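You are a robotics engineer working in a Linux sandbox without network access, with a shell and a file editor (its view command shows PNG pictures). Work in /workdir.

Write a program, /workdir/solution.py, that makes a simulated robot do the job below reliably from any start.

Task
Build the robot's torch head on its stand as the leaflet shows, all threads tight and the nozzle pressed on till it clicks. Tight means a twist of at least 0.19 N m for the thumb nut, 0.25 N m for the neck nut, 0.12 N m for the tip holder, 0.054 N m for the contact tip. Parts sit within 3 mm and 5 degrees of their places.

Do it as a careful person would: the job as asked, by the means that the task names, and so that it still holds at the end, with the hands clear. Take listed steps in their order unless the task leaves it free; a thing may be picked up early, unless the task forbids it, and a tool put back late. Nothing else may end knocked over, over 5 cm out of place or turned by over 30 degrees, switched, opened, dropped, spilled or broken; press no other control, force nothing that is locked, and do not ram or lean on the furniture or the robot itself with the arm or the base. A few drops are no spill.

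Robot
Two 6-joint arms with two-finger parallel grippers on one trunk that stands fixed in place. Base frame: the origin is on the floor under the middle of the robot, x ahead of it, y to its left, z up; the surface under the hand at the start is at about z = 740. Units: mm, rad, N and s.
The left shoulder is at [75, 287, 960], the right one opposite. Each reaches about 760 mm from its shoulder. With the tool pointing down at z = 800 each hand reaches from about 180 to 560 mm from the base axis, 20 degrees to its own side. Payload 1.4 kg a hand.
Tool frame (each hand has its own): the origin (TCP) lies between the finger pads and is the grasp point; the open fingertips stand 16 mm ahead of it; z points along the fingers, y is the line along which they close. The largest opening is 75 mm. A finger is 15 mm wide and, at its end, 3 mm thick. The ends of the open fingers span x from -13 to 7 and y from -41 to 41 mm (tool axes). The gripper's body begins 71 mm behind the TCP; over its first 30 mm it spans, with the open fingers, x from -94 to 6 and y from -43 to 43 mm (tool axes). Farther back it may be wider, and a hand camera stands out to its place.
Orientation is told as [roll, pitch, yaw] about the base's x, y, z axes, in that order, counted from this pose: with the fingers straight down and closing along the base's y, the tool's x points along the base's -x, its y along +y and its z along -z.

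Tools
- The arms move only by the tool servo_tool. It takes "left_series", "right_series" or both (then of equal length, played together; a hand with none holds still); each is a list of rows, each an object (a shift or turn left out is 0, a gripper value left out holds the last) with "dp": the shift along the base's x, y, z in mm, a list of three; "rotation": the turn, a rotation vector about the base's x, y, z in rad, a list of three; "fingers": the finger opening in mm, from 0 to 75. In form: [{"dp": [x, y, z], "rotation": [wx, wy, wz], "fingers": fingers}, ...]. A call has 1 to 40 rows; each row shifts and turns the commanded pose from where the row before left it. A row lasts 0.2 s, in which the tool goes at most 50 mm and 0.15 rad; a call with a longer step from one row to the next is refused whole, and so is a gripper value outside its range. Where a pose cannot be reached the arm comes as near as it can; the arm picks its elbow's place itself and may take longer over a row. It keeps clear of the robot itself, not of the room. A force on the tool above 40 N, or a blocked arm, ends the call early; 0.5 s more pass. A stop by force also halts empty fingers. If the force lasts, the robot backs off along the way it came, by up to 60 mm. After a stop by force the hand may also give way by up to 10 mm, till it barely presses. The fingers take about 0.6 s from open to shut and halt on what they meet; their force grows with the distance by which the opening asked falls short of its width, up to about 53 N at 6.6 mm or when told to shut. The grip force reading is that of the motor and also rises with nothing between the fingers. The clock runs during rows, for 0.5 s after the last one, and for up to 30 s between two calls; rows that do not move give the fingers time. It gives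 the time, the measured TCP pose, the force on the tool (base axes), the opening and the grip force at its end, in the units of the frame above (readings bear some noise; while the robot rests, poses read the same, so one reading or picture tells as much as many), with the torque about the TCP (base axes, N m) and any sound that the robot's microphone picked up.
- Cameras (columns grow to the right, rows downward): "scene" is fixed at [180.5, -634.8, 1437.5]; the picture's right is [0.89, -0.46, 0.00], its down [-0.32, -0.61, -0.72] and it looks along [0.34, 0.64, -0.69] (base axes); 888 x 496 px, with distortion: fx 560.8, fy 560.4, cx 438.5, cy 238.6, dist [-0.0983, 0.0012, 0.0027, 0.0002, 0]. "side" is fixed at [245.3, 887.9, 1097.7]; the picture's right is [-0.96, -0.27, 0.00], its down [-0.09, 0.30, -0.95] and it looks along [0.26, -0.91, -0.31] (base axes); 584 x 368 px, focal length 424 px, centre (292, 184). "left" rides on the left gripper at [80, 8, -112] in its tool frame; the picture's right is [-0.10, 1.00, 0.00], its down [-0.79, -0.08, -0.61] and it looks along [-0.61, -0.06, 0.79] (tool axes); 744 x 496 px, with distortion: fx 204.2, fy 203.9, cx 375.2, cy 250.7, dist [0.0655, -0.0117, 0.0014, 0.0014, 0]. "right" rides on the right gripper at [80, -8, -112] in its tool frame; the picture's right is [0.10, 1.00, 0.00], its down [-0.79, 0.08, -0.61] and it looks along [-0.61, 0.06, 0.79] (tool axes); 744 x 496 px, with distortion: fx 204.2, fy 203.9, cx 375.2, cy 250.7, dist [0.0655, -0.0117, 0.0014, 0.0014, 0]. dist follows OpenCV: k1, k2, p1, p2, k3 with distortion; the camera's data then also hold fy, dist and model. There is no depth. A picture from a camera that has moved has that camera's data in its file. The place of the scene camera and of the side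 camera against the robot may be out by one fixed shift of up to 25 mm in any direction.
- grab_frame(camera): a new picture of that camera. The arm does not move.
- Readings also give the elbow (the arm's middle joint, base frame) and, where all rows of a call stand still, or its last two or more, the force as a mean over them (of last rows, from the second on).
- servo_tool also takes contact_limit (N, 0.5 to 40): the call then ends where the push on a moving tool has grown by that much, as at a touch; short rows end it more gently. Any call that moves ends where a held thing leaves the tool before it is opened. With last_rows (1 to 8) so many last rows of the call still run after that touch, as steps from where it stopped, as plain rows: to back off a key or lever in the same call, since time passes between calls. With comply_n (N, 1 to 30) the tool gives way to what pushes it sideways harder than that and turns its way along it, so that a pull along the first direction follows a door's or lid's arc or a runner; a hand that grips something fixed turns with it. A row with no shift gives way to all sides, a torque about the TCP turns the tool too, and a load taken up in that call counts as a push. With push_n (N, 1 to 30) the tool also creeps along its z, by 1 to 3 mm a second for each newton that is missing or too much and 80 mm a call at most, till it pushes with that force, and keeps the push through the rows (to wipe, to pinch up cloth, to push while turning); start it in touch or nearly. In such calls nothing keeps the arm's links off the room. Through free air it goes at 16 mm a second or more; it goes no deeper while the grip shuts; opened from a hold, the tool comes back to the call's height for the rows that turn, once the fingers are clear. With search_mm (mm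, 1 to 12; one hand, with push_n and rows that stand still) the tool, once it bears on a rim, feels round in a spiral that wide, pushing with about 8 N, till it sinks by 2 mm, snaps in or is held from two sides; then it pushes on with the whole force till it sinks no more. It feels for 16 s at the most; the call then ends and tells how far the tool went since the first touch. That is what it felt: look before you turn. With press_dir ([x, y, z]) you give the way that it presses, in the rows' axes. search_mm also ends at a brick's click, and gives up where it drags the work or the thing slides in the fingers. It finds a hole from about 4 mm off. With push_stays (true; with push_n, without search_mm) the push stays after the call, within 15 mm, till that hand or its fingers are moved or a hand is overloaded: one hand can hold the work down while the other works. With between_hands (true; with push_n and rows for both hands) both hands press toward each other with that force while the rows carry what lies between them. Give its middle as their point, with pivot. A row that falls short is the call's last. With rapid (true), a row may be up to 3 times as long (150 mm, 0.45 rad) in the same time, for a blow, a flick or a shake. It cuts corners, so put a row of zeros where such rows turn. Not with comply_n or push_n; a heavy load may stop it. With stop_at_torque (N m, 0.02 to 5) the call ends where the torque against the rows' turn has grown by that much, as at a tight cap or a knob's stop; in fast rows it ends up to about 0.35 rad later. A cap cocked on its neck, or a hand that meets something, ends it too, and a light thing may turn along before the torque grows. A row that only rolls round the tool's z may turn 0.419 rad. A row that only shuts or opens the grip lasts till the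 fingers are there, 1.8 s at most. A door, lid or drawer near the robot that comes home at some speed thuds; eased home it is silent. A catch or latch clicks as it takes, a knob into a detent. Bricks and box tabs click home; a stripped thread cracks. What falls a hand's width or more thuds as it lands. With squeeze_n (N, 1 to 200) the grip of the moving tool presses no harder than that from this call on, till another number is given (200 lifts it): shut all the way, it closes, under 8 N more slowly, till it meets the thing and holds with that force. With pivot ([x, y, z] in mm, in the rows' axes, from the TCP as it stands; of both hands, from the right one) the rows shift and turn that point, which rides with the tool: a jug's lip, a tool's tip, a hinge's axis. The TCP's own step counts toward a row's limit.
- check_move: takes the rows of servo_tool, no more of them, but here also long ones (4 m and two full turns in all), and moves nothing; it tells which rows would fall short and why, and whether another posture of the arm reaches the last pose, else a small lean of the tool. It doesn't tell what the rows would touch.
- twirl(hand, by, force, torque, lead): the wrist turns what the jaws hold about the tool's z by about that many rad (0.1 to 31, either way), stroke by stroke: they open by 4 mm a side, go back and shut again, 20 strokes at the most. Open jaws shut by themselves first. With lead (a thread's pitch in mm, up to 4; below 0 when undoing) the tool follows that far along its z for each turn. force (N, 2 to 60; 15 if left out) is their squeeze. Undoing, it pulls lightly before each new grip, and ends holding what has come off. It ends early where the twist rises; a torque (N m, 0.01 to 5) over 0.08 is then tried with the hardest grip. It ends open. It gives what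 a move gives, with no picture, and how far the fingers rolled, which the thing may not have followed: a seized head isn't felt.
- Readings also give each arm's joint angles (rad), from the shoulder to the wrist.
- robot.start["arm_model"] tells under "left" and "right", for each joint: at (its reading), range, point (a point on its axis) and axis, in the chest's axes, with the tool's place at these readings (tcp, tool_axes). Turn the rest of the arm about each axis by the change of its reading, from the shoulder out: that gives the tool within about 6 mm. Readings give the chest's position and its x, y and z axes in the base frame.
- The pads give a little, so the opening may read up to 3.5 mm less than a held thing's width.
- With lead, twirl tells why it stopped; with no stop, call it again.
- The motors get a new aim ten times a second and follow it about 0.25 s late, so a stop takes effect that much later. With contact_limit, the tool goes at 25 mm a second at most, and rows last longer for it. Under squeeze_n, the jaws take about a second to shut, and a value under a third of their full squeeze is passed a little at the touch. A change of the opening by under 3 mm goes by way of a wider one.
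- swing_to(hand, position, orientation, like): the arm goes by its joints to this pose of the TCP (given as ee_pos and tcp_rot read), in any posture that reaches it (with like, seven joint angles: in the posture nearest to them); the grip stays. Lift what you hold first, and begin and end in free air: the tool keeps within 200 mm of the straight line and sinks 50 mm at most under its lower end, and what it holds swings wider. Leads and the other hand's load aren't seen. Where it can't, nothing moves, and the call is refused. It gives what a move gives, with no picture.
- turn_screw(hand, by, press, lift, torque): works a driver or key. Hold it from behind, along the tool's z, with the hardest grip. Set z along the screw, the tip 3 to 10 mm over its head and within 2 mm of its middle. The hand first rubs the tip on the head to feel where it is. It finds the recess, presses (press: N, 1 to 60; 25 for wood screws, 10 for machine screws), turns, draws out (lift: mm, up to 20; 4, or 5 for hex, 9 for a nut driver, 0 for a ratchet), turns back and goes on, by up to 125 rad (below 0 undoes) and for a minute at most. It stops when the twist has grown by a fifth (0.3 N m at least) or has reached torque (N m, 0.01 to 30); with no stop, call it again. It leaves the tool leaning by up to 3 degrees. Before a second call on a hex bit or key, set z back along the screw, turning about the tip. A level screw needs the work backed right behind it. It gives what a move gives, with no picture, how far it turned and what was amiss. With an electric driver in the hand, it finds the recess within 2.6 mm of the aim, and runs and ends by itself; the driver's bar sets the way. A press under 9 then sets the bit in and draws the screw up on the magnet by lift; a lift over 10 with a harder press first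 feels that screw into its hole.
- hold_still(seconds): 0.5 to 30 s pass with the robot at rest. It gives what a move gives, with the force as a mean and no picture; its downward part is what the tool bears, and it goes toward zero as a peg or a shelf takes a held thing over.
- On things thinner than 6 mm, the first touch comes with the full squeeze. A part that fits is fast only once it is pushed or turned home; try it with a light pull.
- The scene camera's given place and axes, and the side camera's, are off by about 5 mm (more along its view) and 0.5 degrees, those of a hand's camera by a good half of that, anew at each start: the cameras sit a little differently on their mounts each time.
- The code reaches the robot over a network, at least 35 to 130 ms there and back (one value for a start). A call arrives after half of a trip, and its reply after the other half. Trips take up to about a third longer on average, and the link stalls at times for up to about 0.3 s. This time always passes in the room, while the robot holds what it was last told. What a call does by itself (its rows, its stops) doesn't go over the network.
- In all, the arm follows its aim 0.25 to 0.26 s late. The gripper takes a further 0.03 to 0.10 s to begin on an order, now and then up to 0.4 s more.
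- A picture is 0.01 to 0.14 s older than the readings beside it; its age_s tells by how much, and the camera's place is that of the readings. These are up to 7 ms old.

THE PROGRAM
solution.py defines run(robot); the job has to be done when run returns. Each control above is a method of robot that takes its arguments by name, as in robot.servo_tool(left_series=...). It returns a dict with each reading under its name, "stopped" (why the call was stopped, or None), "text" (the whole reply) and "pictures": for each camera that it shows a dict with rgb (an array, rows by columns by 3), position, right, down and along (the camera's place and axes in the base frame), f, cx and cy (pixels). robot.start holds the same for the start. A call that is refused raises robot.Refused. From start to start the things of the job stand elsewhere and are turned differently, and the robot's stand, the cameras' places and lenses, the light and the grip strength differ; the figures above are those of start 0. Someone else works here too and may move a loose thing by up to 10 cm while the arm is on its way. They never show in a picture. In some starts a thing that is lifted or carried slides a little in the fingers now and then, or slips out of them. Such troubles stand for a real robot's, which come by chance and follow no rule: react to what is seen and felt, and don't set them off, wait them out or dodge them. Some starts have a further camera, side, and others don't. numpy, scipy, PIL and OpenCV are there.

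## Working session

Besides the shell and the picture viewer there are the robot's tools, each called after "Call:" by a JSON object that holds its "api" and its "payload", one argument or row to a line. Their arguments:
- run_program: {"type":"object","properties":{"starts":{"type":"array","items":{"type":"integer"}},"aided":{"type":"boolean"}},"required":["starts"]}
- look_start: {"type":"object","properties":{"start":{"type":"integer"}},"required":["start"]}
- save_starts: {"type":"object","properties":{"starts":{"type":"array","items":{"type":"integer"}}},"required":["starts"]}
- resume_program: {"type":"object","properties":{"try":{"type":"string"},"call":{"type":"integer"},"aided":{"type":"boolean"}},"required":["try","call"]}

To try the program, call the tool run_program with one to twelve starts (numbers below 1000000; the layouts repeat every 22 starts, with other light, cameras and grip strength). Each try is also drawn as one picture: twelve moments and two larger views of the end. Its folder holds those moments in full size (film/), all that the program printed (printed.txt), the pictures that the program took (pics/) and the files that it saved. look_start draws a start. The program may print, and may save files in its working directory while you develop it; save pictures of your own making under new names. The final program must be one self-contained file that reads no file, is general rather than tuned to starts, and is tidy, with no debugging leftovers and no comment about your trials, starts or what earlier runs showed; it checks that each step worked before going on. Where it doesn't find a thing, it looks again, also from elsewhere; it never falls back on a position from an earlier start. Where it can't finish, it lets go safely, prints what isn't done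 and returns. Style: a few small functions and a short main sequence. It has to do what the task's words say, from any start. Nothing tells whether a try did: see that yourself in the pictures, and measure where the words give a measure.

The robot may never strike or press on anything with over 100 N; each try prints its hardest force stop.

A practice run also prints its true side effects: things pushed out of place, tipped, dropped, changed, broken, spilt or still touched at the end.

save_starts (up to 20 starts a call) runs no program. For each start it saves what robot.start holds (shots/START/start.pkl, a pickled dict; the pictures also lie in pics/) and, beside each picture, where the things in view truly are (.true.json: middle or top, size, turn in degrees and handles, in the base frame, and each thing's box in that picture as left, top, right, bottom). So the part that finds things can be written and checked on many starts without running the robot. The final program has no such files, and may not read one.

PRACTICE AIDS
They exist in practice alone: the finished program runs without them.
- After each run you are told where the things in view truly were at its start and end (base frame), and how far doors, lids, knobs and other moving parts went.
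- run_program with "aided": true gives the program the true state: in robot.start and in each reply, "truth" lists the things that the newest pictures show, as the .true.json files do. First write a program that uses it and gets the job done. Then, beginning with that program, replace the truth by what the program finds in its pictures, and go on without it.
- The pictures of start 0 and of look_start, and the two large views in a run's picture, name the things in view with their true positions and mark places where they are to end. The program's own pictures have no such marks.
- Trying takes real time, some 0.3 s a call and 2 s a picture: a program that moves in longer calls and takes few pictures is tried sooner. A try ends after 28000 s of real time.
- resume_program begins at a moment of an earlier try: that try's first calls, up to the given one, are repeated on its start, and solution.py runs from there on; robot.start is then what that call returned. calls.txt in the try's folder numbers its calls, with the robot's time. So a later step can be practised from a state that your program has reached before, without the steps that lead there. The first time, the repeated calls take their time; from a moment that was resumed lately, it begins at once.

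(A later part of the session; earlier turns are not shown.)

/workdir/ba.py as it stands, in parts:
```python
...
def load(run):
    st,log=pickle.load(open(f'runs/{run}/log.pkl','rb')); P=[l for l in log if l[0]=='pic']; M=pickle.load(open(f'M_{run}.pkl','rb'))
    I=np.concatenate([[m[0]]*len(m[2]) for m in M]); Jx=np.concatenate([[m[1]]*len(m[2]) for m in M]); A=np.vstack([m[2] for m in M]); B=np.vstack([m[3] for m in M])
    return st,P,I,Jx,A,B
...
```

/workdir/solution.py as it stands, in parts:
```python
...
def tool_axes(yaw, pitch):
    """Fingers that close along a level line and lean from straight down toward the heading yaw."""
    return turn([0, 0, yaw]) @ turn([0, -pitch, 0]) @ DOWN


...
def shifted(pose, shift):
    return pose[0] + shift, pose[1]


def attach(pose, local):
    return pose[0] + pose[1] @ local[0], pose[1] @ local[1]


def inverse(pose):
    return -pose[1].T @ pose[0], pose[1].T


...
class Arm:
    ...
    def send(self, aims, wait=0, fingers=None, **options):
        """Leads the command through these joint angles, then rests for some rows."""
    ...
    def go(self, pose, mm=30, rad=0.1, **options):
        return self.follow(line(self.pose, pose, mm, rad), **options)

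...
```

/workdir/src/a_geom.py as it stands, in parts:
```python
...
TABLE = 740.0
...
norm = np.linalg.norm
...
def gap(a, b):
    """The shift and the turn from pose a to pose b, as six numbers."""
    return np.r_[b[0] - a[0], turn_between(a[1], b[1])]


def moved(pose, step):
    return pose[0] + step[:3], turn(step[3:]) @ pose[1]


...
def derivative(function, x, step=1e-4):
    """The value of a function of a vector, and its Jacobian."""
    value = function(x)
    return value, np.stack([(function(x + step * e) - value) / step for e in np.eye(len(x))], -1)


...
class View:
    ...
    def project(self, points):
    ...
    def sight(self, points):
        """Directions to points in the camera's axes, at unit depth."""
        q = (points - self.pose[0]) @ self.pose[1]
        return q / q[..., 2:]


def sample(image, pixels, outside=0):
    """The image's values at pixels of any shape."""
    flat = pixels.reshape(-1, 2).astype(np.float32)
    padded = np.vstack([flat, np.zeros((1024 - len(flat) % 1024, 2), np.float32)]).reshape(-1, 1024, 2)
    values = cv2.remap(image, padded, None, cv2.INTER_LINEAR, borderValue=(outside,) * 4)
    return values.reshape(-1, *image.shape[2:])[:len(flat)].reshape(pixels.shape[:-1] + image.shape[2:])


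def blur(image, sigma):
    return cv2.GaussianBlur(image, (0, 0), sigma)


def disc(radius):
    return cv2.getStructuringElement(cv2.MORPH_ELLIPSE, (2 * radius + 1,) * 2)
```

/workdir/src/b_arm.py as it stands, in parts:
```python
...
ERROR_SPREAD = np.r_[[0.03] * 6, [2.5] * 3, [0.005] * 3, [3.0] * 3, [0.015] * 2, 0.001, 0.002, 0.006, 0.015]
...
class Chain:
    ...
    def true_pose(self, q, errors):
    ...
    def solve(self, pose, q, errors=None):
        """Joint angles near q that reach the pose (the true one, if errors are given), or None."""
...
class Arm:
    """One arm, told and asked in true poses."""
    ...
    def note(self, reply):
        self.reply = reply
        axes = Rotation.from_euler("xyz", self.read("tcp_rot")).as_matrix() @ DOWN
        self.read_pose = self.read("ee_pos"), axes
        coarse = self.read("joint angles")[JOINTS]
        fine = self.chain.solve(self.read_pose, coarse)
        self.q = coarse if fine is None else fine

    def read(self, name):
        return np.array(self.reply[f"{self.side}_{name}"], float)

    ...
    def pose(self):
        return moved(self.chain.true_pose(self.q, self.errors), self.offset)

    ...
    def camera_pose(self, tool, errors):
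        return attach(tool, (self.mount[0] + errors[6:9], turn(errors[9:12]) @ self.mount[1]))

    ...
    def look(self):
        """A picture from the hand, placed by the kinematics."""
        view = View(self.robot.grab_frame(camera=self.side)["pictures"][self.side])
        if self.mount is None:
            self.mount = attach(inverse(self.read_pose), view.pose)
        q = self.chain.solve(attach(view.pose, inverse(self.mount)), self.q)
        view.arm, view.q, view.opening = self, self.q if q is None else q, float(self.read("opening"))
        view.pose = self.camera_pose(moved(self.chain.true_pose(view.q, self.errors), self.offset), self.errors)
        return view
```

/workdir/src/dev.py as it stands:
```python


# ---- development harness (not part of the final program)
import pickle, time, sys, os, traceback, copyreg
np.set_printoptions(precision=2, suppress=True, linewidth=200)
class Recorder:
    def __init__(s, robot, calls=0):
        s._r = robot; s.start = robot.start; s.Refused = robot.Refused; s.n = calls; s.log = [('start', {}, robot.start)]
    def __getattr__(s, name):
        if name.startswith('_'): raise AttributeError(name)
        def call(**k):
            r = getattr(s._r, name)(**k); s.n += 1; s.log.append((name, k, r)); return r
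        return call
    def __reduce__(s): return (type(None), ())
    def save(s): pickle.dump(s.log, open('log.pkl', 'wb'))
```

Call:
{"api": "run_program", "payload": {
  "starts": [2,4,6,9,14,16,19,25]
}}

```text
start 2: the program ran to its end; ended at 81 s after 44 calls; force stops 0; side effects: none; picture: runs/007_start2/film.png
truly, at the start (base frame, mm): insulating plate middle [276.0, 270.0, 745.0], turned 108.0 degrees; torch body middle [542.0, 234.0, 766.0], turned 31.0 degrees; rubber boot middle [641.0, 386.0, 755.0], turned 47.0 degrees; torch neck middle [570.0, -105.0, 808.0], turned -90.0 degrees; wire liner middle [570.0, -165.0, 768.0], turned -90.0 degrees; insulator sleeve middle [421.0, -171.0, 747.0], turned -28.0 degrees; gas diffuser middle [563.0, 102.0, 746.0], turned -148.0 degrees; thumb nut middle [582.0, 495.0, 749.0], turned -35.0 degrees; thumb nut middle [391.0, 100.0, 749.0], turned 23.0 degrees; neck nut middle [493.0, -252.0, 749.0], turned 111.0 degrees; tip holder middle [492.0, -79.0, 758.0], turned 58.0 degrees; contact tip middle [570.0, -220.0, 791.0], turned -90.0 degrees; gas nozzle middle [368.0, -26.0, 777.0], turned 160.0 degrees
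truly, at the end (base frame, mm): insulating plate middle [276.0, 270.0, 745.0], turned 108.0 degrees; torch body middle [542.0, 234.0, 766.0], turned 31.0 degrees; rubber boot middle [641.0, 386.0, 755.0], turned 47.0 degrees; torch neck middle [570.0, -105.0, 808.0], turned -90.0 degrees; wire liner middle [570.0, -165.0, 768.0], turned -90.0 degrees; insulator sleeve middle [421.0, -171.0, 747.0], turned -28.0 degrees; gas diffuser middle [563.0, 102.0, 746.0], turned -148.0 degrees; thumb nut middle [582.0, 495.0, 749.0], turned -35.0 degrees; thumb nut middle [391.0, 100.0, 749.0], turned 23.0 degrees; neck nut middle [493.0, -252.0, 749.0], turned 111.0 degrees; tip holder middle [492.0, -79.0, 758.0], turned 58.0 degrees; contact tip middle [570.0, -220.0, 791.0], turned -90.0 degrees; gas nozzle middle [368.0, -26.0, 777.0], turned 160.0 degrees

start 4: the program ran to its end; ended at 83 s after 44 calls; force stops 0; side effects: none; picture: runs/007_start4/film.png
truly, at the start (base frame, mm): insulating plate middle [256.0, 155.0, 745.0], turned -17.0 degrees; torch body middle [361.0, -1.0, 766.0], turned 35.0 degrees; rubber boot middle [303.0, 286.0, 755.0], turned -141.0 degrees; torch neck middle [570.0, -205.0, 808.0], turned -90.0 degrees; wire liner middle [570.0, -265.0, 768.0], turned -90.0 degrees; insulator sleeve middle [435.0, -204.0, 747.0], turned -179.0 degrees; gas diffuser middle [605.0, 48.0, 746.0], turned -51.0 degrees; thumb nut middle [567.0, 258.0, 749.0], turned 134.0 degrees; thumb nut middle [488.0, 372.0, 749.0], turned 118.0 degrees; neck nut middle [508.0, -424.0, 749.0], turned 114.0 degrees; tip holder middle [606.0, -21.0, 758.0], turned 175.0 degrees; contact tip middle [570.0, -320.0, 791.0], turned -90.0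 degrees; gas nozzle middle [654.0, -330.0, 777.0], turned 32.0 degrees
truly, at the end (base frame, mm): insulating plate middle [256.0, 155.0, 745.0], turned -17.0 degrees; torch body middle [361.0, -1.0, 766.0], turned 35.0 degrees; rubber boot middle [303.0, 286.0, 755.0], turned -141.0 degrees; torch neck middle [570.0, -205.0, 808.0], turned -90.0 degrees; wire liner middle [570.0, -265.0, 768.0], turned -90.0 degrees; insulator sleeve middle [435.0, -204.0, 747.0], turned -179.0 degrees; gas diffuser middle [605.0, 48.0, 746.0], turned -51.0 degrees; thumb nut middle [567.0, 258.0, 749.0], turned 134.0 degrees; thumb nut middle [488.0, 372.0, 749.0], turned 118.0 degrees; neck nut middle [508.0, -424.0, 749.0], turned 114.0 degrees; tip holder middle [606.0, -21.0, 758.0], turned 175.0 degrees; contact tip middle [570.0, -320.0, 791.0], turned -90.0 degrees; gas nozzle middle [654.0, -330.0, 777.0], turned 32.0 degrees

start 6: the program ran to its end; ended at 83 s after 44 calls; force stops 0; side effects: none; picture: runs/007_start6/film.png
truly, at the start (base frame, mm): insulating plate middle [359.0, 209.0, 745.0], turned 33.0 degrees; torch body middle [572.0, 254.0, 766.0], turned 124.0 degrees; rubber boot middle [464.0, 417.0, 755.0], turned 32.0 degrees; torch neck middle [570.0, -105.0, 808.0], turned -90.0 degrees; wire liner middle [570.0, -165.0, 768.0], turned -90.0 degrees; insulator sleeve middle [324.0, 49.0, 747.0], turned 99.0 degrees; gas diffuser middle [382.0, -65.0, 746.0], turned -58.0 degrees; thumb nut middle [690.0, 385.0, 749.0], turned -136.0 degrees; thumb nut middle [381.0, 120.0, 749.0], turned 51.0 degrees; neck nut middle [397.0, -199.0, 749.0], turned -22.0 degrees; tip holder middle [588.0, 96.0, 758.0], turned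 -147.0 degrees; contact tip middle [570.0, -220.0, 791.0], turned -90.0 degrees; gas nozzle middle [472.0, -269.0, 777.0], turned -57.0 degrees
truly, at the end (base frame, mm): insulating plate middle [359.0, 209.0, 745.0], turned 33.0 degrees; torch body middle [572.0, 254.0, 766.0], turned 124.0 degrees; rubber boot middle [464.0, 417.0, 755.0], turned 32.0 degrees; torch neck middle [570.0, -105.0, 808.0], turned -90.0 degrees; wire liner middle [570.0, -165.0, 768.0], turned -90.0 degrees; insulator sleeve middle [324.0, 49.0, 747.0], turned 99.0 degrees; gas diffuser middle [382.0, -65.0, 746.0], turned -58.0 degrees; thumb nut middle [690.0, 385.0, 749.0], turned -136.0 degrees; thumb nut middle [381.0, 120.0, 749.0], turned 51.0 degrees; neck nut middle [397.0, -199.0, 749.0], turned -22.0 degrees; tip holder middle [588.0, 96.0, 758.0], turned -147.0 degrees; contact tip middle [570.0, -220.0, 791.0], turned -90.0 degrees; gas nozzle middle [472.0, -269.0, 777.0], turned -57.0 degrees

start 9: the program ran to its end; ended at 85 s after 44 calls; force stops 0; side effects: none; picture: runs/007_start9/film.png
truly, at the start (base frame, mm): insulating plate middle [396.0, 327.0, 745.0], turned -78.0 degrees; torch body middle [425.0, 550.0, 766.0], turned -118.0 degrees; rubber boot middle [618.0, 135.0, 755.0], turned 172.0 degrees; torch neck middle [570.0, -5.0, 808.0], turned -90.0 degrees; wire liner middle [570.0, -65.0, 768.0], turned -90.0 degrees; insulator sleeve middle [404.0, 1.0, 747.0], turned -108.0 degrees; gas diffuser middle [488.0, -261.0, 746.0], turned 110.0 degrees; thumb nut middle [550.0, 330.0, 749.0], turned 47.0 degrees; thumb nut middle [752.0, 565.0, 749.0], turned -175.0 degrees; neck nut middle [483.0, 294.0, 749.0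], turned -139.0 degrees; tip holder middle [521.0, -12.0, 758.0], turned 161.0 degrees; contact tip middle [570.0, -120.0, 791.0], turned -90.0 degrees; gas nozzle middle [378.0, -182.0, 777.0], turned 0.0 degrees
truly, at the end (base frame, mm): insulating plate middle [396.0, 327.0, 745.0], turned -78.0 degrees; torch body middle [425.0, 550.0, 766.0], turned -118.0 degrees; rubber boot middle [618.0, 135.0, 755.0], turned 172.0 degrees; torch neck middle [570.0, -5.0, 808.0], turned -90.0 degrees; wire liner middle [570.0, -65.0, 768.0], turned -90.0 degrees; insulator sleeve middle [404.0, 1.0, 747.0], turned -108.0 degrees; gas diffuser middle [488.0, -261.0, 746.0], turned 110.0 degrees; thumb nut middle [550.0, 330.0, 749.0], turned 47.0 degrees; thumb nut middle [752.0, 565.0, 749.0], turned -175.0 degrees; neck nut middle [483.0, 294.0, 749.0], turned -139.0 degrees; tip holder middle [521.0, -12.0, 758.0], turned 161.0 degrees; contact tip middle [570.0, -120.0, 791.0], turned -90.0 degrees; gas nozzle middle [378.0, -182.0, 777.0], turned 0.0 degrees

start 14: the program ran to its end; ended at 82 s after 44 calls; force stops 0; side effects: none; picture: runs/007_start14/film.png
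truly, at the start (base frame, mm): insulating plate middle [658.0, 340.0, 745.0], turned 104.0 degrees; torch body middle [484.0, 278.0, 766.0], turned -164.0 degrees; rubber boot middle [498.0, 472.0, 755.0], turned 24.0 degrees; torch neck middle [570.0, -105.0, 808.0], turned -90.0 degrees; wire liner middle [570.0, -165.0, 768.0], turned -90.0 degrees; insulator sleeve middle [622.0, 48.0, 747.0], turned 92.0 degrees; gas diffuser middle [444.0, -107.0, 746.0], turned -172.0 degrees; thumb nut middle [524.0, 186.0, 749.0], turned 108.0 degrees; thumb nut middle [622.0, 235.0, 749.0], turned -96.0 degrees; neck nut middle [368.0, 99.0, 749.0], turned 143.0 degrees; tip holder middle [388.0, -235.0, 758.0], turned -180.0 degrees; contact tip middle [570.0, -220.0, 791.0], turned -90.0 degrees; gas nozzle middle [482.0, -373.0, 777.0], turned -110.0 degrees
truly, at the end (base frame, mm): insulating plate middle [658.0, 340.0, 745.0], turned 104.0 degrees; torch body middle [484.0, 278.0, 766.0], turned -164.0 degrees; rubber boot middle [498.0, 472.0, 755.0], turned 24.0 degrees; torch neck middle [570.0, -105.0, 808.0], turned -90.0 degrees; wire liner middle [570.0, -165.0, 768.0], turned -90.0 degrees; insulator sleeve middle [622.0, 48.0, 747.0], turned 92.0 degrees; gas diffuser middle [444.0, -107.0, 746.0], turned -172.0 degrees; thumb nut middle [524.0, 186.0, 749.0], turned 108.0 degrees; thumb nut middle [622.0, 235.0, 749.0], turned -96.0 degrees; neck nut middle [368.0, 99.0, 749.0], turned 143.0 degrees; tip holder middle [388.0, -235.0, 758.0], turned -180.0 degrees; contact tip middle [570.0, -220.0, 791.0], turned -90.0 degrees; gas nozzle middle [482.0, -373.0, 777.0], turned -110.0 degrees

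start 16: the program ran to its end; ended at 85 s after 44 calls; force stops 0; side effects: none; picture: runs/007_start16/film.png
truly, at the start (base frame, mm): insulating plate middle [429.0, 226.0, 745.0], turned -87.0 degrees; torch body middle [618.0, 66.0, 766.0], turned 141.0 degrees; rubber boot middle [510.0, 433.0, 755.0], turned -27.0 degrees; torch neck middle [570.0, -205.0, 808.0], turned -90.0 degrees; wire liner middle [570.0, -265.0, 768.0], turned -90.0 degrees; insulator sleeve middle [395.0, -155.0, 747.0], turned 56.0 degrees; gas diffuser middle [571.0, -63.0, 746.0], turned 98.0 degrees; thumb nut middle [753.0, 214.0, 749.0], turned -18.0 degrees; thumb nut middle [624.0, 351.0, 749.0], turned 79.0 degrees; neck nut middle [393.0, 42.0, 749.0], turned -117.0 degrees; tip holder middle [408.0, -234.0, 758.0], turned 163.0 degrees; contact tip middle [570.0, -320.0, 791.0], turned -90.0 degrees; gas nozzle middle [317.0, -77.0, 777.0], turned 124.0 degrees
truly, at the end (base frame, mm): insulating plate middle [429.0, 226.0, 745.0], turned -87.0 degrees; torch body middle [618.0, 66.0, 766.0], turned 141.0 degrees; rubber boot middle [510.0, 433.0, 755.0], turned -27.0 degrees; torch neck middle [570.0, -205.0, 808.0], turned -90.0 degrees; wire liner middle [570.0, -265.0, 768.0], turned -90.0 degrees; insulator sleeve middle [395.0, -155.0, 747.0], turned 56.0 degrees; gas diffuser middle [571.0, -63.0, 746.0], turned 98.0 degrees; thumb nut middle [753.0, 214.0, 749.0], turned -18.0 degrees; thumb nut middle [624.0, 351.0, 749.0], turned 79.0 degrees; neck nut middle [393.0, 42.0, 749.0], turned -117.0 degrees; tip holder middle [408.0, -234.0, 758.0], turned 163.0 degrees; contact tip middle [570.0, -320.0, 791.0], turned -90.0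 degrees; gas nozzle middle [317.0, -77.0, 777.0], turned 124.0 degrees

start 19: the program ran to its end; ended at 87 s after 44 calls; force stops 0; side effects: none; picture: runs/007_start19/film.png
truly, at the start (base frame, mm): insulating plate middle [662.0, 500.0, 745.0], turned 0.0 degrees; torch body middle [262.0, 385.0, 766.0], turned -91.0 degrees; rubber boot middle [533.0, 256.0, 755.0], turned 141.0 degrees; torch neck middle [570.0, -105.0, 808.0], turned -90.0 degrees; wire liner middle [570.0, -165.0, 768.0], turned -90.0 degrees; insulator sleeve middle [577.0, -302.0, 747.0], turned 25.0 degrees; gas diffuser middle [398.0, 9.0, 746.0], turned -58.0 degrees; thumb nut middle [250.0, 285.0, 749.0], turned 17.0 degrees; thumb nut middle [607.0, 140.0, 749.0], turned 45.0 degrees; neck nut middle [364.0, 139.0, 749.0], turned 111.0 degrees; tip holder middle [516.0, 188.0, 758.0], turned 98.0 degrees; contact tip middle [570.0, -220.0, 791.0], turned -90.0 degrees; gas nozzle middle [468.0, -197.0, 777.0], turned -80.0 degrees
truly, at the end (base frame, mm): insulating plate middle [662.0, 500.0, 745.0], turned 0.0 degrees; torch body middle [262.0, 385.0, 766.0], turned -91.0 degrees; rubber boot middle [533.0, 256.0, 755.0], turned 141.0 degrees; torch neck middle [570.0, -105.0, 808.0], turned -90.0 degrees; wire liner middle [570.0, -165.0, 768.0], turned -90.0 degrees; insulator sleeve middle [577.0, -302.0, 747.0], turned 25.0 degrees; gas diffuser middle [398.0, 9.0, 746.0], turned -58.0 degrees; thumb nut middle [250.0, 285.0, 749.0], turned 17.0 degrees; thumb nut middle [607.0, 140.0, 749.0], turned 45.0 degrees; neck nut middle [364.0, 139.0, 749.0], turned 111.0 degrees; tip holder middle [516.0, 188.0, 758.0], turned 98.0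 degrees; contact tip middle [570.0, -220.0, 791.0], turned -90.0 degrees; gas nozzle middle [468.0, -197.0, 777.0], turned -80.0 degrees

start 25: the program ran to its end; ended at 83 s after 44 calls; force stops 0; side effects: none; picture: runs/007_start25/film.png
truly, at the start (base frame, mm): insulating plate middle [334.0, 59.0, 745.0], turned 114.0 degrees; torch body middle [509.0, 485.0, 766.0], turned -100.0 degrees; rubber boot middle [321.0, 249.0, 755.0], turned 96.0 degrees; torch neck middle [570.0, -155.0, 808.0], turned -90.0 degrees; wire liner middle [570.0, -215.0, 768.0], turned -90.0 degrees; insulator sleeve middle [422.0, 11.0, 747.0], turned -71.0 degrees; gas diffuser middle [309.0, -210.0, 746.0], turned 22.0 degrees; thumb nut middle [547.0, 120.0, 749.0], turned 174.0 degrees; thumb nut middle [553.0, 22.0, 749.0], turned -140.0 degrees; neck nut middle [562.0, -373.0, 749.0], turned -88.0 degrees; tip holder middle [614.0, 8.0, 758.0], turned -153.0 degrees; contact tip middle [570.0, -270.0, 791.0], turned -90.0 degrees; gas nozzle middle [346.0, -159.0, 777.0], turned 111.0 degrees
truly, at the end (base frame, mm): insulating plate middle [334.0, 59.0, 745.0], turned 114.0 degrees; torch body middle [509.0, 485.0, 766.0], turned -100.0 degrees; rubber boot middle [321.0, 249.0, 755.0], turned 96.0 degrees; torch neck middle [570.0, -155.0, 808.0], turned -90.0 degrees; wire liner middle [570.0, -215.0, 768.0], turned -90.0 degrees; insulator sleeve middle [422.0, 11.0, 747.0], turned -71.0 degrees; gas diffuser middle [309.0, -210.0, 746.0], turned 22.0 degrees; thumb nut middle [547.0, 120.0, 749.0], turned 174.0 degrees; thumb nut middle [553.0, 22.0, 749.0], turned -140.0 degrees; neck nut middle [562.0, -373.0, 749.0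], turned -88.0 degrees; tip holder middle [614.0, 8.0, 758.0], turned -153.0 degrees; contact tip middle [570.0, -270.0, 791.0], turned -90.0 degrees; gas nozzle middle [346.0, -159.0, 777.0], turned 111.0 degrees
```

```bash
cd /workdir/src; cat > c_bench.py <<'E'


# ---------------------------------------------------------------- the bench as a measuring surface

BENCH_COLOUR = np.array([80.0, 96.0, 72.0])
CELL = 1.25
GRID = np.stack([*np.meshgrid(np.arange(170, 900, CELL), np.arange(-720, 820, CELL), indexing="ij")], -1)
GRID = np.concatenate([GRID, np.full_like(GRID[..., :1], TABLE)], -1).astype(np.float32)


def greenness(rgb):
    logs = np.log(rgb + 4)
    return logs[..., 1] - (logs[..., 0] + logs[..., 2]) / 2


def balance(view):
    """Scales the picture's colours so that the bench has its usual one, and marks the bench's pixels."""
    soft = blur(view.rgb, 1.0)
    green = (greenness(soft) > 0.12) & (soft[..., 1] > 25) & (soft[..., 1] > soft[..., 0])
    if green.sum() > 2000:
        view.rgb = view.rgb * (BENCH_COLOUR / np.median(soft[green], axis=0)).astype(np.float32)
    soft = blur(view.rgb, 0.6)
    view.bench = (greenness(soft) > 0.115) & (soft[..., 1] > 1.07 * soft[..., 0]) & (soft[..., 1] > 14)


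def texture(view):
    """The bench's grain as seen from straight above: grid window, grain and its weight."""
    height = view.pose[0][2] - TABLE
    reach = 2.8 * height + 30
    low = np.maximum((view.pose[0][:2] - reach - GRID[0, 0, :2]) / CELL, 0).astype(int)
    high = np.maximum((view.pose[0][:2] + reach - GRID[0, 0, :2]) / CELL, low + 16).astype(int)
    window = np.s_[low[0]:high[0], low[1]:high[1]]
    pixels, distance = view.project(GRID[window]), norm(GRID[window] - view.pose[0], axis=-1)
    clear = cv2.erode(view.bench.astype(np.float32), disc(3))
    seen = ((sample(clear, pixels) > 0.99) & (distance < reach)).astype(np.float32)
    light = sample(np.log(view.rgb.sum(-1) + 10), pixels) * seen
    fine, coarse = (blur(light, s) / (blur(seen, s) + 1e-4) for s in (0.8, 5))
    weight = seen * blur(seen, 3) ** 2 * np.minimum(1, 5e4 * height / distance ** 3 * 1.5)
    return window, (fine - coarse) * seen, weight.astype(np.float32)


def specks(view):
    """Features of the grain: where they seem to lie, their lines of sight, and their descriptors."""
    window, grain, weight = texture(view)
    image = np.clip(128 + 1100 * grain, 0, 255).astype(np.uint8)
    keys, codes = cv2.SIFT_create(1200, contrastThreshold=0.02).detectAndCompute(
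        image, cv2.erode((weight > 0).astype(np.uint8), disc(3)))
    points = np.tile(GRID[window][0, 0].astype(float), (len(keys), 1))
    points[:, :2] += CELL * (np.reshape([key.pt[::-1] for key in keys], (-1, 2)) - 0.25)
    return points, view.sight(points), codes


def common_specks(a, b):
    """The lines of sight, in each of two pictures, to the features that both show."""
    pairs = np.zeros((0, 2), int)
    if min(len(a[0]), len(b[0])) > 20:
        near = (norm(a[0][:, None, :2] - b[0][None, :, :2], axis=-1) < 110).astype(np.uint8)
        best = [m[0] for m in cv2.BFMatcher().knnMatch(a[2], b[2], 2, mask=near)
                if len(m) == 2 and m[0].distance < 0.78 * m[1].distance]
        if len(best) >= 14:
            pairs = np.array([(m.queryIdx, m.trainIdx) for m in best])
            good = cv2.findHomography(a[0][pairs[:, 0], :2], b[0][pairs[:, 1], :2], cv2.RANSAC, 1.5)[1].ravel() > 0
            pairs = pairs[good & (good.sum() >= 14)]
    pairs = pairs[::len(pairs) // 80 + 1]
    return a[1][pairs[:, 0]], b[1][pairs[:, 1]]


def disagreement(poses, sights):
    """How far, in pixels, two cameras disagree about points on the bench."""
    rays = [sight @ axes.T for (_, axes), sight in zip(poses, sights)]
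    points = sum(at + ray * (TABLE - at[2]) / ray[:, 2:] for (at, _), ray in zip(poses, rays)) / 2
    seen = [(points - at) @ axes for at, axes in poses]
    return 204 * np.hstack([(q / q[:, 2:] - sight)[:, :2] for q, sight in zip(seen, sights)])


def calibrate(arms, views):
    """Finds the true pose of each view and the errors of each arm from the grain that the views share."""
    features = [specks(view) for view in views]
    ties = [(i, j, common_specks(features[i], features[j])) for i in range(len(views)) for j in range(i)]
    ties = [tie for tie in ties if len(tie[2][0])]
    count, size = 6 * len(views), len(ERROR_SPREAD)
    play = np.array([0.5, 0.5, 0.4, 0.0015, 0.0015, 0.002])
    for tolerance in (40, 20, 8, 3, 1.5, 0.8, 0.6, 0.6):
        normal, pull = np.zeros((count + 2 * size,) * 2), np.zeros(count + 2 * size)

        def add(index, miss, slope):
            normal[np.ix_(index, index)] += slope.T @ slope
            pull[index] -= slope.T @ miss

        for i, j, sights in ties:
            miss, slope = derivative(lambda x: disagreement(
                [moved(views[i].pose, x[:6]), moved(views[j].pose, x[6:])], sights), np.zeros(12), 1e-6)
            weight = 2 / np.hypot(1, norm(miss, axis=1, keepdims=True) / tolerance)
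            add(np.r_[6 * i:6 * i + 6, 6 * j:6 * j + 6], (miss * weight).ravel(),
                (slope * weight[..., None]).reshape(-1, 12))
        for k, arm in enumerate(arms):
            index = count + k * size + np.arange(size)
            add(index, arm.errors / ERROR_SPREAD, np.diag(1 / ERROR_SPREAD))
            for i, view in enumerate(views):
                if view.arm is arm:
                    miss, slope = derivative(lambda e: gap(view.pose, arm.camera_pose(
                        arm.chain.true_pose(view.q, e), e)) / play, arm.errors, 1e-6)
                    add(np.r_[6 * i:6 * i + 6, index], miss, np.hstack([-np.diag(1 / play), slope]))
        step = np.linalg.solve(normal, pull)
        for view, change in zip(views, step[:count].reshape(-1, 6)):
            view.pose = moved(view.pose, change)
        for arm, change in zip(arms, step[count:].reshape(2, -1)):
            arm.errors = arm.errors + change
    tied = {i for tie in ties for i in tie[:2]}
    return [view for i, view in enumerate(views) if i in tied]


class Bench:
    """A map of the bench's grain, by which a picture tells exactly where its camera was."""

    def __init__(self, views):
        self.total, self.weight = (np.zeros(GRID.shape[:2], np.float32) for _ in range(2))
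        for view in views:
            self.add(view)

    def add(self, view):
        window, grain, weight = texture(view)
        self.total[window] += grain * weight
        self.weight[window] += weight

    def place(self, view):
        """Corrects the view's pose; tells how well the grain then agrees (0 to 1)."""
        window, grain, weight = texture(view)
        known = self.total[window] / (self.weight[window] + 0.02)
        weight = weight * self.weight[window] / (self.weight[window] + 0.1)
        cells = np.argwhere(weight > 0.03)
        if len(cells) < 1500:
            return 0.0
        cells = cells[::len(cells) // 40000 + 1]
        guess, origin = view.pose, GRID[window][0, 0, :2]
        sights, weight = view.sight(GRID[window][tuple(cells.T)]), weight[tuple(cells.T)]
        stiffness = np.diag(1 / np.array([1.5, 1.5, 0.8, 0.004, 0.004, 0.004]) ** 2)
        for sigma in (2.5, 2.5, 1.2, 1.2, 0.5, 0.5, 0.5):
            seen, model = blur(grain, sigma)[tuple(cells.T)], blur(known, sigma)
            rays = sights @ view.pose[1].T
            rays *= (TABLE - view.pose[0][2]) / rays[:, 2:]
            value, gx, gy = sample(np.dstack([model, *np.gradient(model, CELL)]),
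                                   ((view.pose[0][:2] + rays[:, :2] - origin) / CELL)[:, ::-1]).T
            along = np.c_[gx, gy, -(gx * rays[:, 0] + gy * rays[:, 1]) / rays[:, 2]]
            slope, miss = np.hstack([along, np.cross(rays, along)]), seen - value
            noise = 1.5 * np.median(np.abs(miss)) + 1e-6
            trust = weight / (1 + (miss / (3 * noise)) ** 2) / (12 * noise ** 2)
            view.pose = moved(view.pose, np.linalg.solve(
                (slope.T * trust) @ slope + stiffness, slope.T @ (trust * miss) - stiffness @ gap(guess, view.pose)))
        agreement = (trust * seen) @ value / np.sqrt((trust @ seen ** 2) * (trust @ value ** 2) + 1e-12)
        if agreement < 0.3:
            view.pose = guess
        return agreement
E
python3 - <<'E'
s=open('b_arm.py').read()
s=s.replace("""self.offset), self.errors)
        return view""","""self.offset), self.errors)
        balance(view)
        return view""")
open('b_arm.py','w').write(s)
E
cd ..; cat > off.py <<'E'
import glob
for f in sorted(glob.glob('/workdir/src/[a-y]_*.py'))+['/workdir/src/dev.py']: exec(compile(open(f).read(),f,'exec'))
class Fake:
    def __init__(s,log): s.start=log[0][2]
    def grab_frame(s,camera): return s.cur
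def views_of(run,arms=None):
    log=pickle.load(open(f'/workdir/runs/{run}/log.pkl','rb')); fk=Fake(log)
    if arms is None: arms=[Arm(fk,s) for s in('left','right')]
    for a in arms: a.robot=fk
    V=[]
    for n,k,r in log[1:]:
        if n=='grab_frame':
            if k['camera'] in('left','right'): fk.cur=r; V.append(arms[k['camera']=='right'].look())
        elif 'left_ee_pos' in r:
            for a in arms: a.note(r)
    return arms,V
def tile(ims,f='/workdir/v/a.png',w=1900):
    ims=[np.clip(i if i.ndim==3 else np.dstack([i]*3),0,255).astype(np.uint8) for i in ims]
    rows=[[]]
    for i in ims:
        if rows[-1] and sum(j.shape[1] for j in rows[-1])+i.shape[1]>w: rows.append([])
        rows[-1].append(i)
    R=[np.hstack([np.pad(i,((0,max(j.shape[0] for j in r)-i.shape[0]),(0,0),(0,0))) for i in r]) for r in rows]
    cv2.imwrite(f,np.vstack([np.pad(r,((0,0),(0,max(j.shape[1] for j in R)-r.shape[1]),(0,0))) for r in R])[...,::-1])
E
cat > t6.py <<'E'
exec(open('off.py').read())
ims=[]
for s in (2,4,6,9,14,16,19,25):
    arms,V=views_of(f'007_start{s}'); t=time.time()
    W=calibrate(arms,V); t1=time.time(); B=Bench(W); t2=time.time()
    e=np.array([gap(v.pose,v.arm.camera_pose(v.arm.chain.true_pose(v.q,v.arm.errors),v.arm.errors)) for v in V])*[1,1,1,57,57,57]
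    print(s,len(W),round(t1-t,1),round(t2-t1,1),'res',e.std(0))
    for a in arms: print('  ',a.errors*np.r_[[57.3]*6,[1]*3,[57.3]*3,[1]*3,[57.3]*6])
    pickle.dump((arms,V,B),open(f'/tmp/cal{s}.pkl','wb'))
    if s in(2,25): ims.append((128+1500*B.total/(B.weight+0.02))[::-1,::-1])
tile(ims)
E
python3 t6.py
```

```text
2 20 22.6 3.4 res [0.33 0.47 0.16 0.06 0.07 0.12]
   [ 0.44  0.63 -0.27 -1.37  1.29  1.82  2.6  -2.31 -0.54 -0.12  0.24  0.02 -0.25 -0.68  0.53  0.02 -0.9   0.01  0.    0.56  0.86]
   [-0.41  0.85 -0.04 -0.95 -0.38  0.71  2.79 -0.51 -1.27 -0.09 -0.08  0.03  0.25  0.68  0.39 -0.   -1.19  0.01 -0.01  0.65  0.63]
4 20 24.2 2.6 res [0.43 0.68 0.27 0.05 0.08 0.14]
   [-1.03  0.98 -0.58  3.65  1.79 -1.2   1.58  1.44  0.06 -0.19  0.15 -0.    0.72  0.19 -1.85  0.06 -0.95  0.01  0.01  0.66  0.72]
   [ 1.45  0.55  0.01 -1.63 -0.92 -1.06 -0.93 -0.91  4.43 -0.2   0.06 -0.   -0.72 -0.19  1.53  0.05 -0.77  0.02 -0.02  0.54  0.83]
6 20 23.4 2.6 res [0.4  0.63 0.26 0.04 0.07 0.13]
   [-1.38  1.17 -0.19  2.12 -0.52 -1.9   0.08  0.81 -0.55 -0.14  0.07  0.03  0.95  1.2  -0.57 -0.   -1.37  0.01  0.05  0.57  0.81]
   [ 1.87  0.08 -0.09 -1.89  1.63  2.96  1.62  2.44  0.9  -0.16  0.06  0.01 -0.95 -1.2   0.52  0.15 -0.71  0.03  0.02  0.52  0.79]
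9 20 23.3 2.9 res [0.52 0.65 0.34 0.06 0.09 0.15]
   [ 0.85  1.33 -0.12  1.8   0.94 -2.87 -5.09  2.27  5.28 -0.39  0.06  0.01 -0.32 -0.28  0.91 -0.07 -1.36  0.01  0.02  0.58  0.71]
   [-0.21  0.84 -0.75  4.47  1.44 -0.29  2.25 -0.45 -0.6  -0.06 -0.17  0.    0.32  0.28 -1.23  0.09 -0.65  0.02 -0.03  0.67  0.64]
14 20 25.4 3.3 res [0.51 0.58 0.25 0.05 0.06 0.12]
   [-1.31  0.55  0.22 -3.15  0.66  1.59  1.   -0.02 -0.8   0.3  -0.17 -0.04  0.73  2.36  5.55  0.1  -0.85  0.01  0.06  0.49  0.81]
   [ 1.21  0.46 -1.9  -4.53 -0.32  2.05 -1.52  2.29  0.63  0.08  0.12 -0.01 -0.73 -2.36 -3.3  -0.13 -0.65  0.03 -0.05  0.47  0.74]
16 20 27.5 3.0 res [0.49 0.64 0.37 0.05 0.06 0.14]
   [ 1.92  0.71 -1.71 -4.17  0.54 -0.8  -3.27 -1.78  4.06  0.02 -0.19  0.07 -1.03 -0.94 -2.7  -0.14 -0.79  0.02 -0.06  0.48  0.52]
   [-1.62  1.37 -0.77 -1.03  1.9  -2.48 -3.13  0.8   3.45 -0.1  -0.02 -0.09  1.03  0.94  2.18  0.12 -1.38  0.    0.1   0.57  0.8 ]
19 20 29.0 3.3 res [0.36 0.6  0.25 0.06 0.08 0.12]
   [ 2.21  0.71 -1.2  -4.01  0.2  -0.27  1.71 -1.31 -1.24  0.05  0.13  0.05 -1.16 -0.97  0.36 -0.2  -0.94  0.02  0.05  0.43  0.73]
   [-1.76  0.33  0.19  0.13  0.76 -3.6   1.07  0.66  1.31 -0.28 -0.26 -0.12  1.16  0.97  0.71  0.   -0.7   0.01  0.01  0.56  0.88]
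25 20 27.0 3.0 res [0.42 0.51 0.25 0.06 0.08 0.12]
   [ 0.09  0.62  0.37  0.36  0.11  1.19 -0.88  0.81  5.75  0.14 -0.09 -0.06 -0.18  2.8   0.3   0.01 -1.04  0.01  0.    0.63  0.68]
   [-0.52  0.35  0.01  1.28 -1.59  4.64  4.69 -0.59 -4.68 -0.02 -0.2   0.14  0.18 -2.8  -1.3  -0.07 -0.77  0.02 -0.01  0.65  0.9 ]
```

View /workdir/v/a.png

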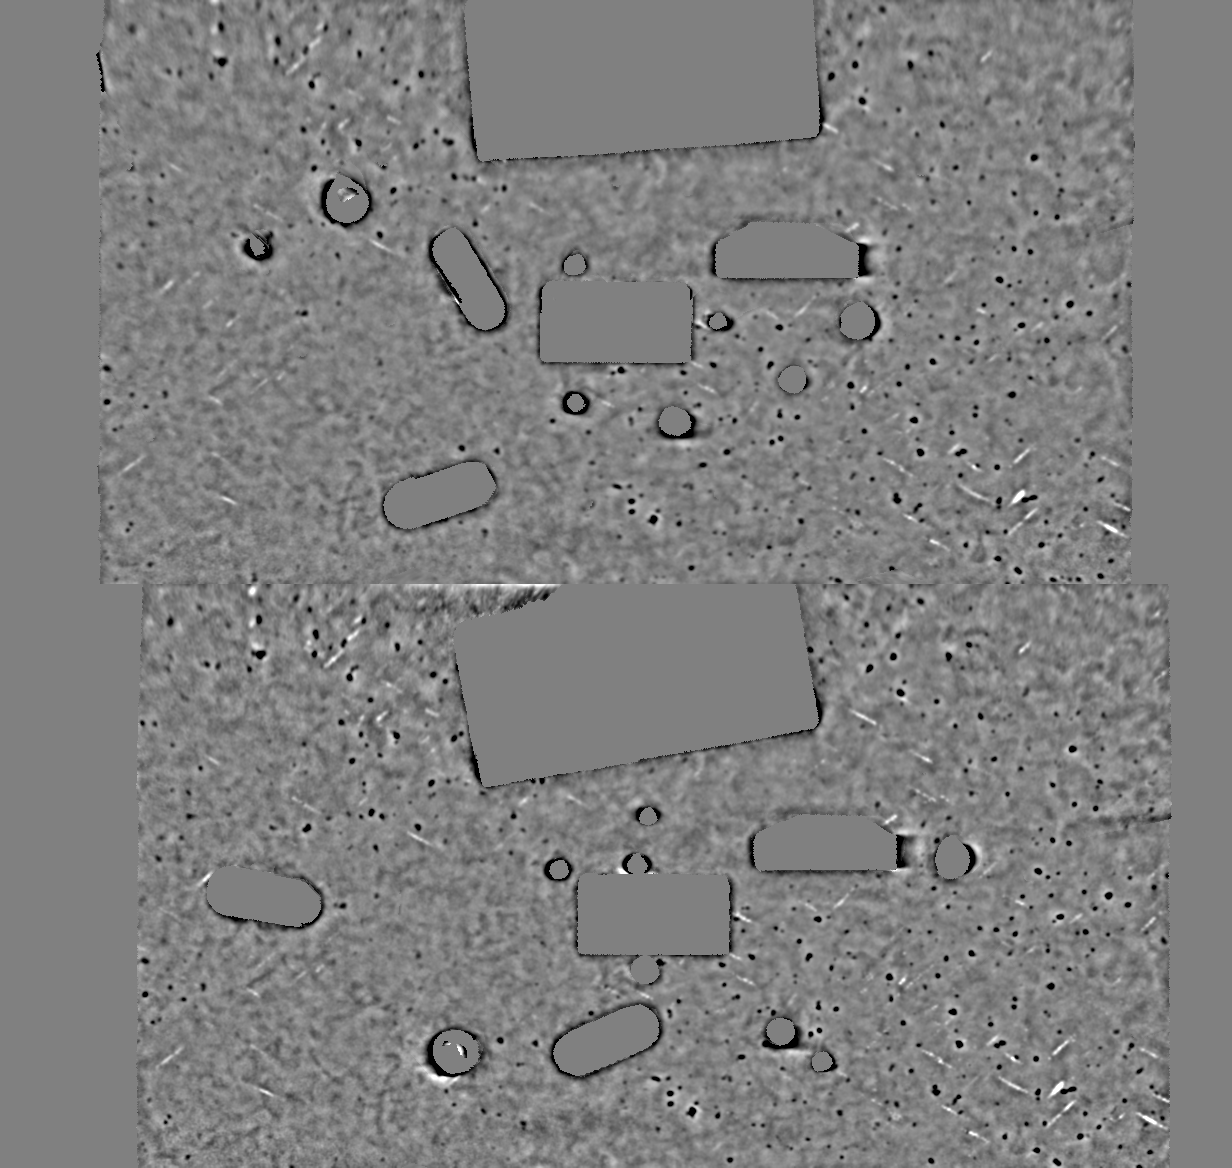

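```bash
cd /workdir; cat > exp.py <<'E'
def run(robot):
    robot=Recorder(robot)
    arms,V,B=pickle.load(open('/tmp/cal2.pkl','rb'))
    for a in arms: a.robot=robot; a.note(robot.start); a.aim=a.q
    L,R=arms; rng=np.random.default_rng(1); out=[]
    def vis(a):
        v=a.look(); k=v.pose; ag=B.place(v); m=a.camera_pose((np.zeros(3),np.eye(3)),a.errors)
        return attach(v.pose,inverse(m)),attach(k,inverse(m)),ag
    P=(np.array([490.,50,900]),tool_axes(-0.5,0.6)); L.go((P[0]+[0,0,30],P[1])); L.go(P)
    for i in range(40):
        if i%4==0: P=shifted(P,rng.normal(size=3)*1.5)
        if i%8!=7: L.go(P,wait=2)
        t,k,ag=vis(L); out.append((P,t,k,L.pose,ag,L.aim,L.q))
    pickle.dump(out,open('out.pkl','wb'))
    L.go((np.array([430.,60,930]),tool_axes(0,0.0)))
    for p,yaw,pitch in (([420,-130,900],1.57,1.0),([380,-60,880],1.2,1.2),([520,-90,900],1.7,0.9),([300,-50,880],0.9,1.1)):
        try:
            R.go((np.array(p,float),tool_axes(yaw,pitch)))
            for f in (75,20): L.send([],4,fingers=f); R.look(); L.look()
        except Trouble as e: print(e)
    robot.save()
E
cat > mk.sh <<'E'
#!/bin/bash
cd /workdir; cat src/[a-y]_*.py src/dev.py ${1:-exp.py} > solution.py; python3 -m py_compile solution.py
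E
chmod +x mk.sh; cat >> src/dev.py <<'E'
import __main__
class _U(pickle.Unpickler):
    def find_class(s, m, n): return _G[n] if m in ('__main__', '<run_path>', 'sol') and n in _G else super().find_class(m, n)
_G = globals()
def load(f): return _U(open(f, 'rb')).load()
def dump(o, f):
    import types
    for m in ('<run_path>',):
        mod = sys.modules.setdefault(m, types.ModuleType(m)); mod.__dict__.update({k: v for k, v in _G.items() if isinstance(v, type)})
    pickle.dump(o, open(f, 'wb'))
class Fake:
    def __init__(s, log): s.start = log[0][2]
    def grab_frame(s, camera): return s.cur
E
sed -i "s#pickle.load(open('/tmp/cal2.pkl','rb'))#load('/tmp/cal2.pkl')#" exp.py; ./mk.sh
```

```text
(no output)
```

Call:
{"api": "resume_program", "payload": {
  "try": "007_start2",
  "call": 44
}}

```text
start 2: the program crashed; ended at 147 s after 77 calls; force stops 0; side effects: none; picture: runs/008_start2/film.png
truly, at the start (base frame, mm): insulating plate middle [276.0, 270.0, 745.0], turned 108.0 degrees; torch body middle [542.0, 234.0, 766.0], turned 31.0 degrees; rubber boot middle [641.0, 386.0, 755.0], turned 47.0 degrees; torch neck middle [570.0, -105.0, 808.0], turned -90.0 degrees; wire liner middle [570.0, -165.0, 768.0], turned -90.0 degrees; insulator sleeve middle [421.0, -171.0, 747.0], turned -28.0 degrees; gas diffuser middle [563.0, 102.0, 746.0], turned -148.0 degrees; thumb nut middle [582.0, 495.0, 749.0], turned -35.0 degrees; thumb nut middle [391.0, 100.0, 749.0], turned 23.0 degrees; neck nut middle [493.0, -252.0, 749.0], turned 111.0 degrees; tip holder middle [492.0, -79.0, 758.0], turned 58.0 degrees; contact tip middle [570.0, -220.0, 791.0], turned -90.0 degrees; gas nozzle middle [368.0, -26.0, 777.0],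 turned 160.0 degrees
truly, at the end (base frame, mm): insulating plate middle [276.0, 270.0, 745.0], turned 108.0 degrees; torch body middle [542.0, 234.0, 766.0], turned 31.0 degrees; rubber boot middle [641.0, 386.0, 755.0], turned 47.0 degrees; torch neck middle [570.0, -105.0, 808.0], turned -90.0 degrees; wire liner middle [570.0, -165.0, 768.0], turned -90.0 degrees; insulator sleeve middle [421.0, -171.0, 747.0], turned -28.0 degrees; gas diffuser middle [563.0, 102.0, 746.0], turned -148.0 degrees; thumb nut middle [582.0, 495.0, 749.0], turned -35.0 degrees; thumb nut middle [391.0, 100.0, 749.0], turned 23.0 degrees; neck nut middle [493.0, -252.0, 749.0], turned 111.0 degrees; tip holder middle [492.0, -79.0, 758.0], turned 58.0 degrees; contact tip middle [570.0, -220.0, 791.0], turned -90.0 degrees; gas nozzle middle [368.0, -26.0, 777.0], turned 160.0 degrees; leaflet middle [806.0, 17.0, 873.0], turned -86.0 degrees
Traceback (most recent call last):
  File "solution.py", line 447, in run
    L.go((np.array([430.,60,930]),tool_axes(0,0.0)))
    ~~~~^^^^^^^^^^^^^^^^^^^^^^^^^^^^^^^^^^^^^^^^^^^^
  File "solution.py", line 240, in go
    return self.follow(line(self.pose, pose, mm, rad), **options)
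           ~~~~~~~~~~~^^^^^^^^^^^^^^^^^^^^^^^^^^^^^^^^^^^^^^^^^^^
  File "solution.py", line 235, in follow
    raise Trouble(f"the {self.side} arm does not reach {pose[0].round()}")
<run_path>.Trouble: the left arm does not reach [430.  60. 930.]
```

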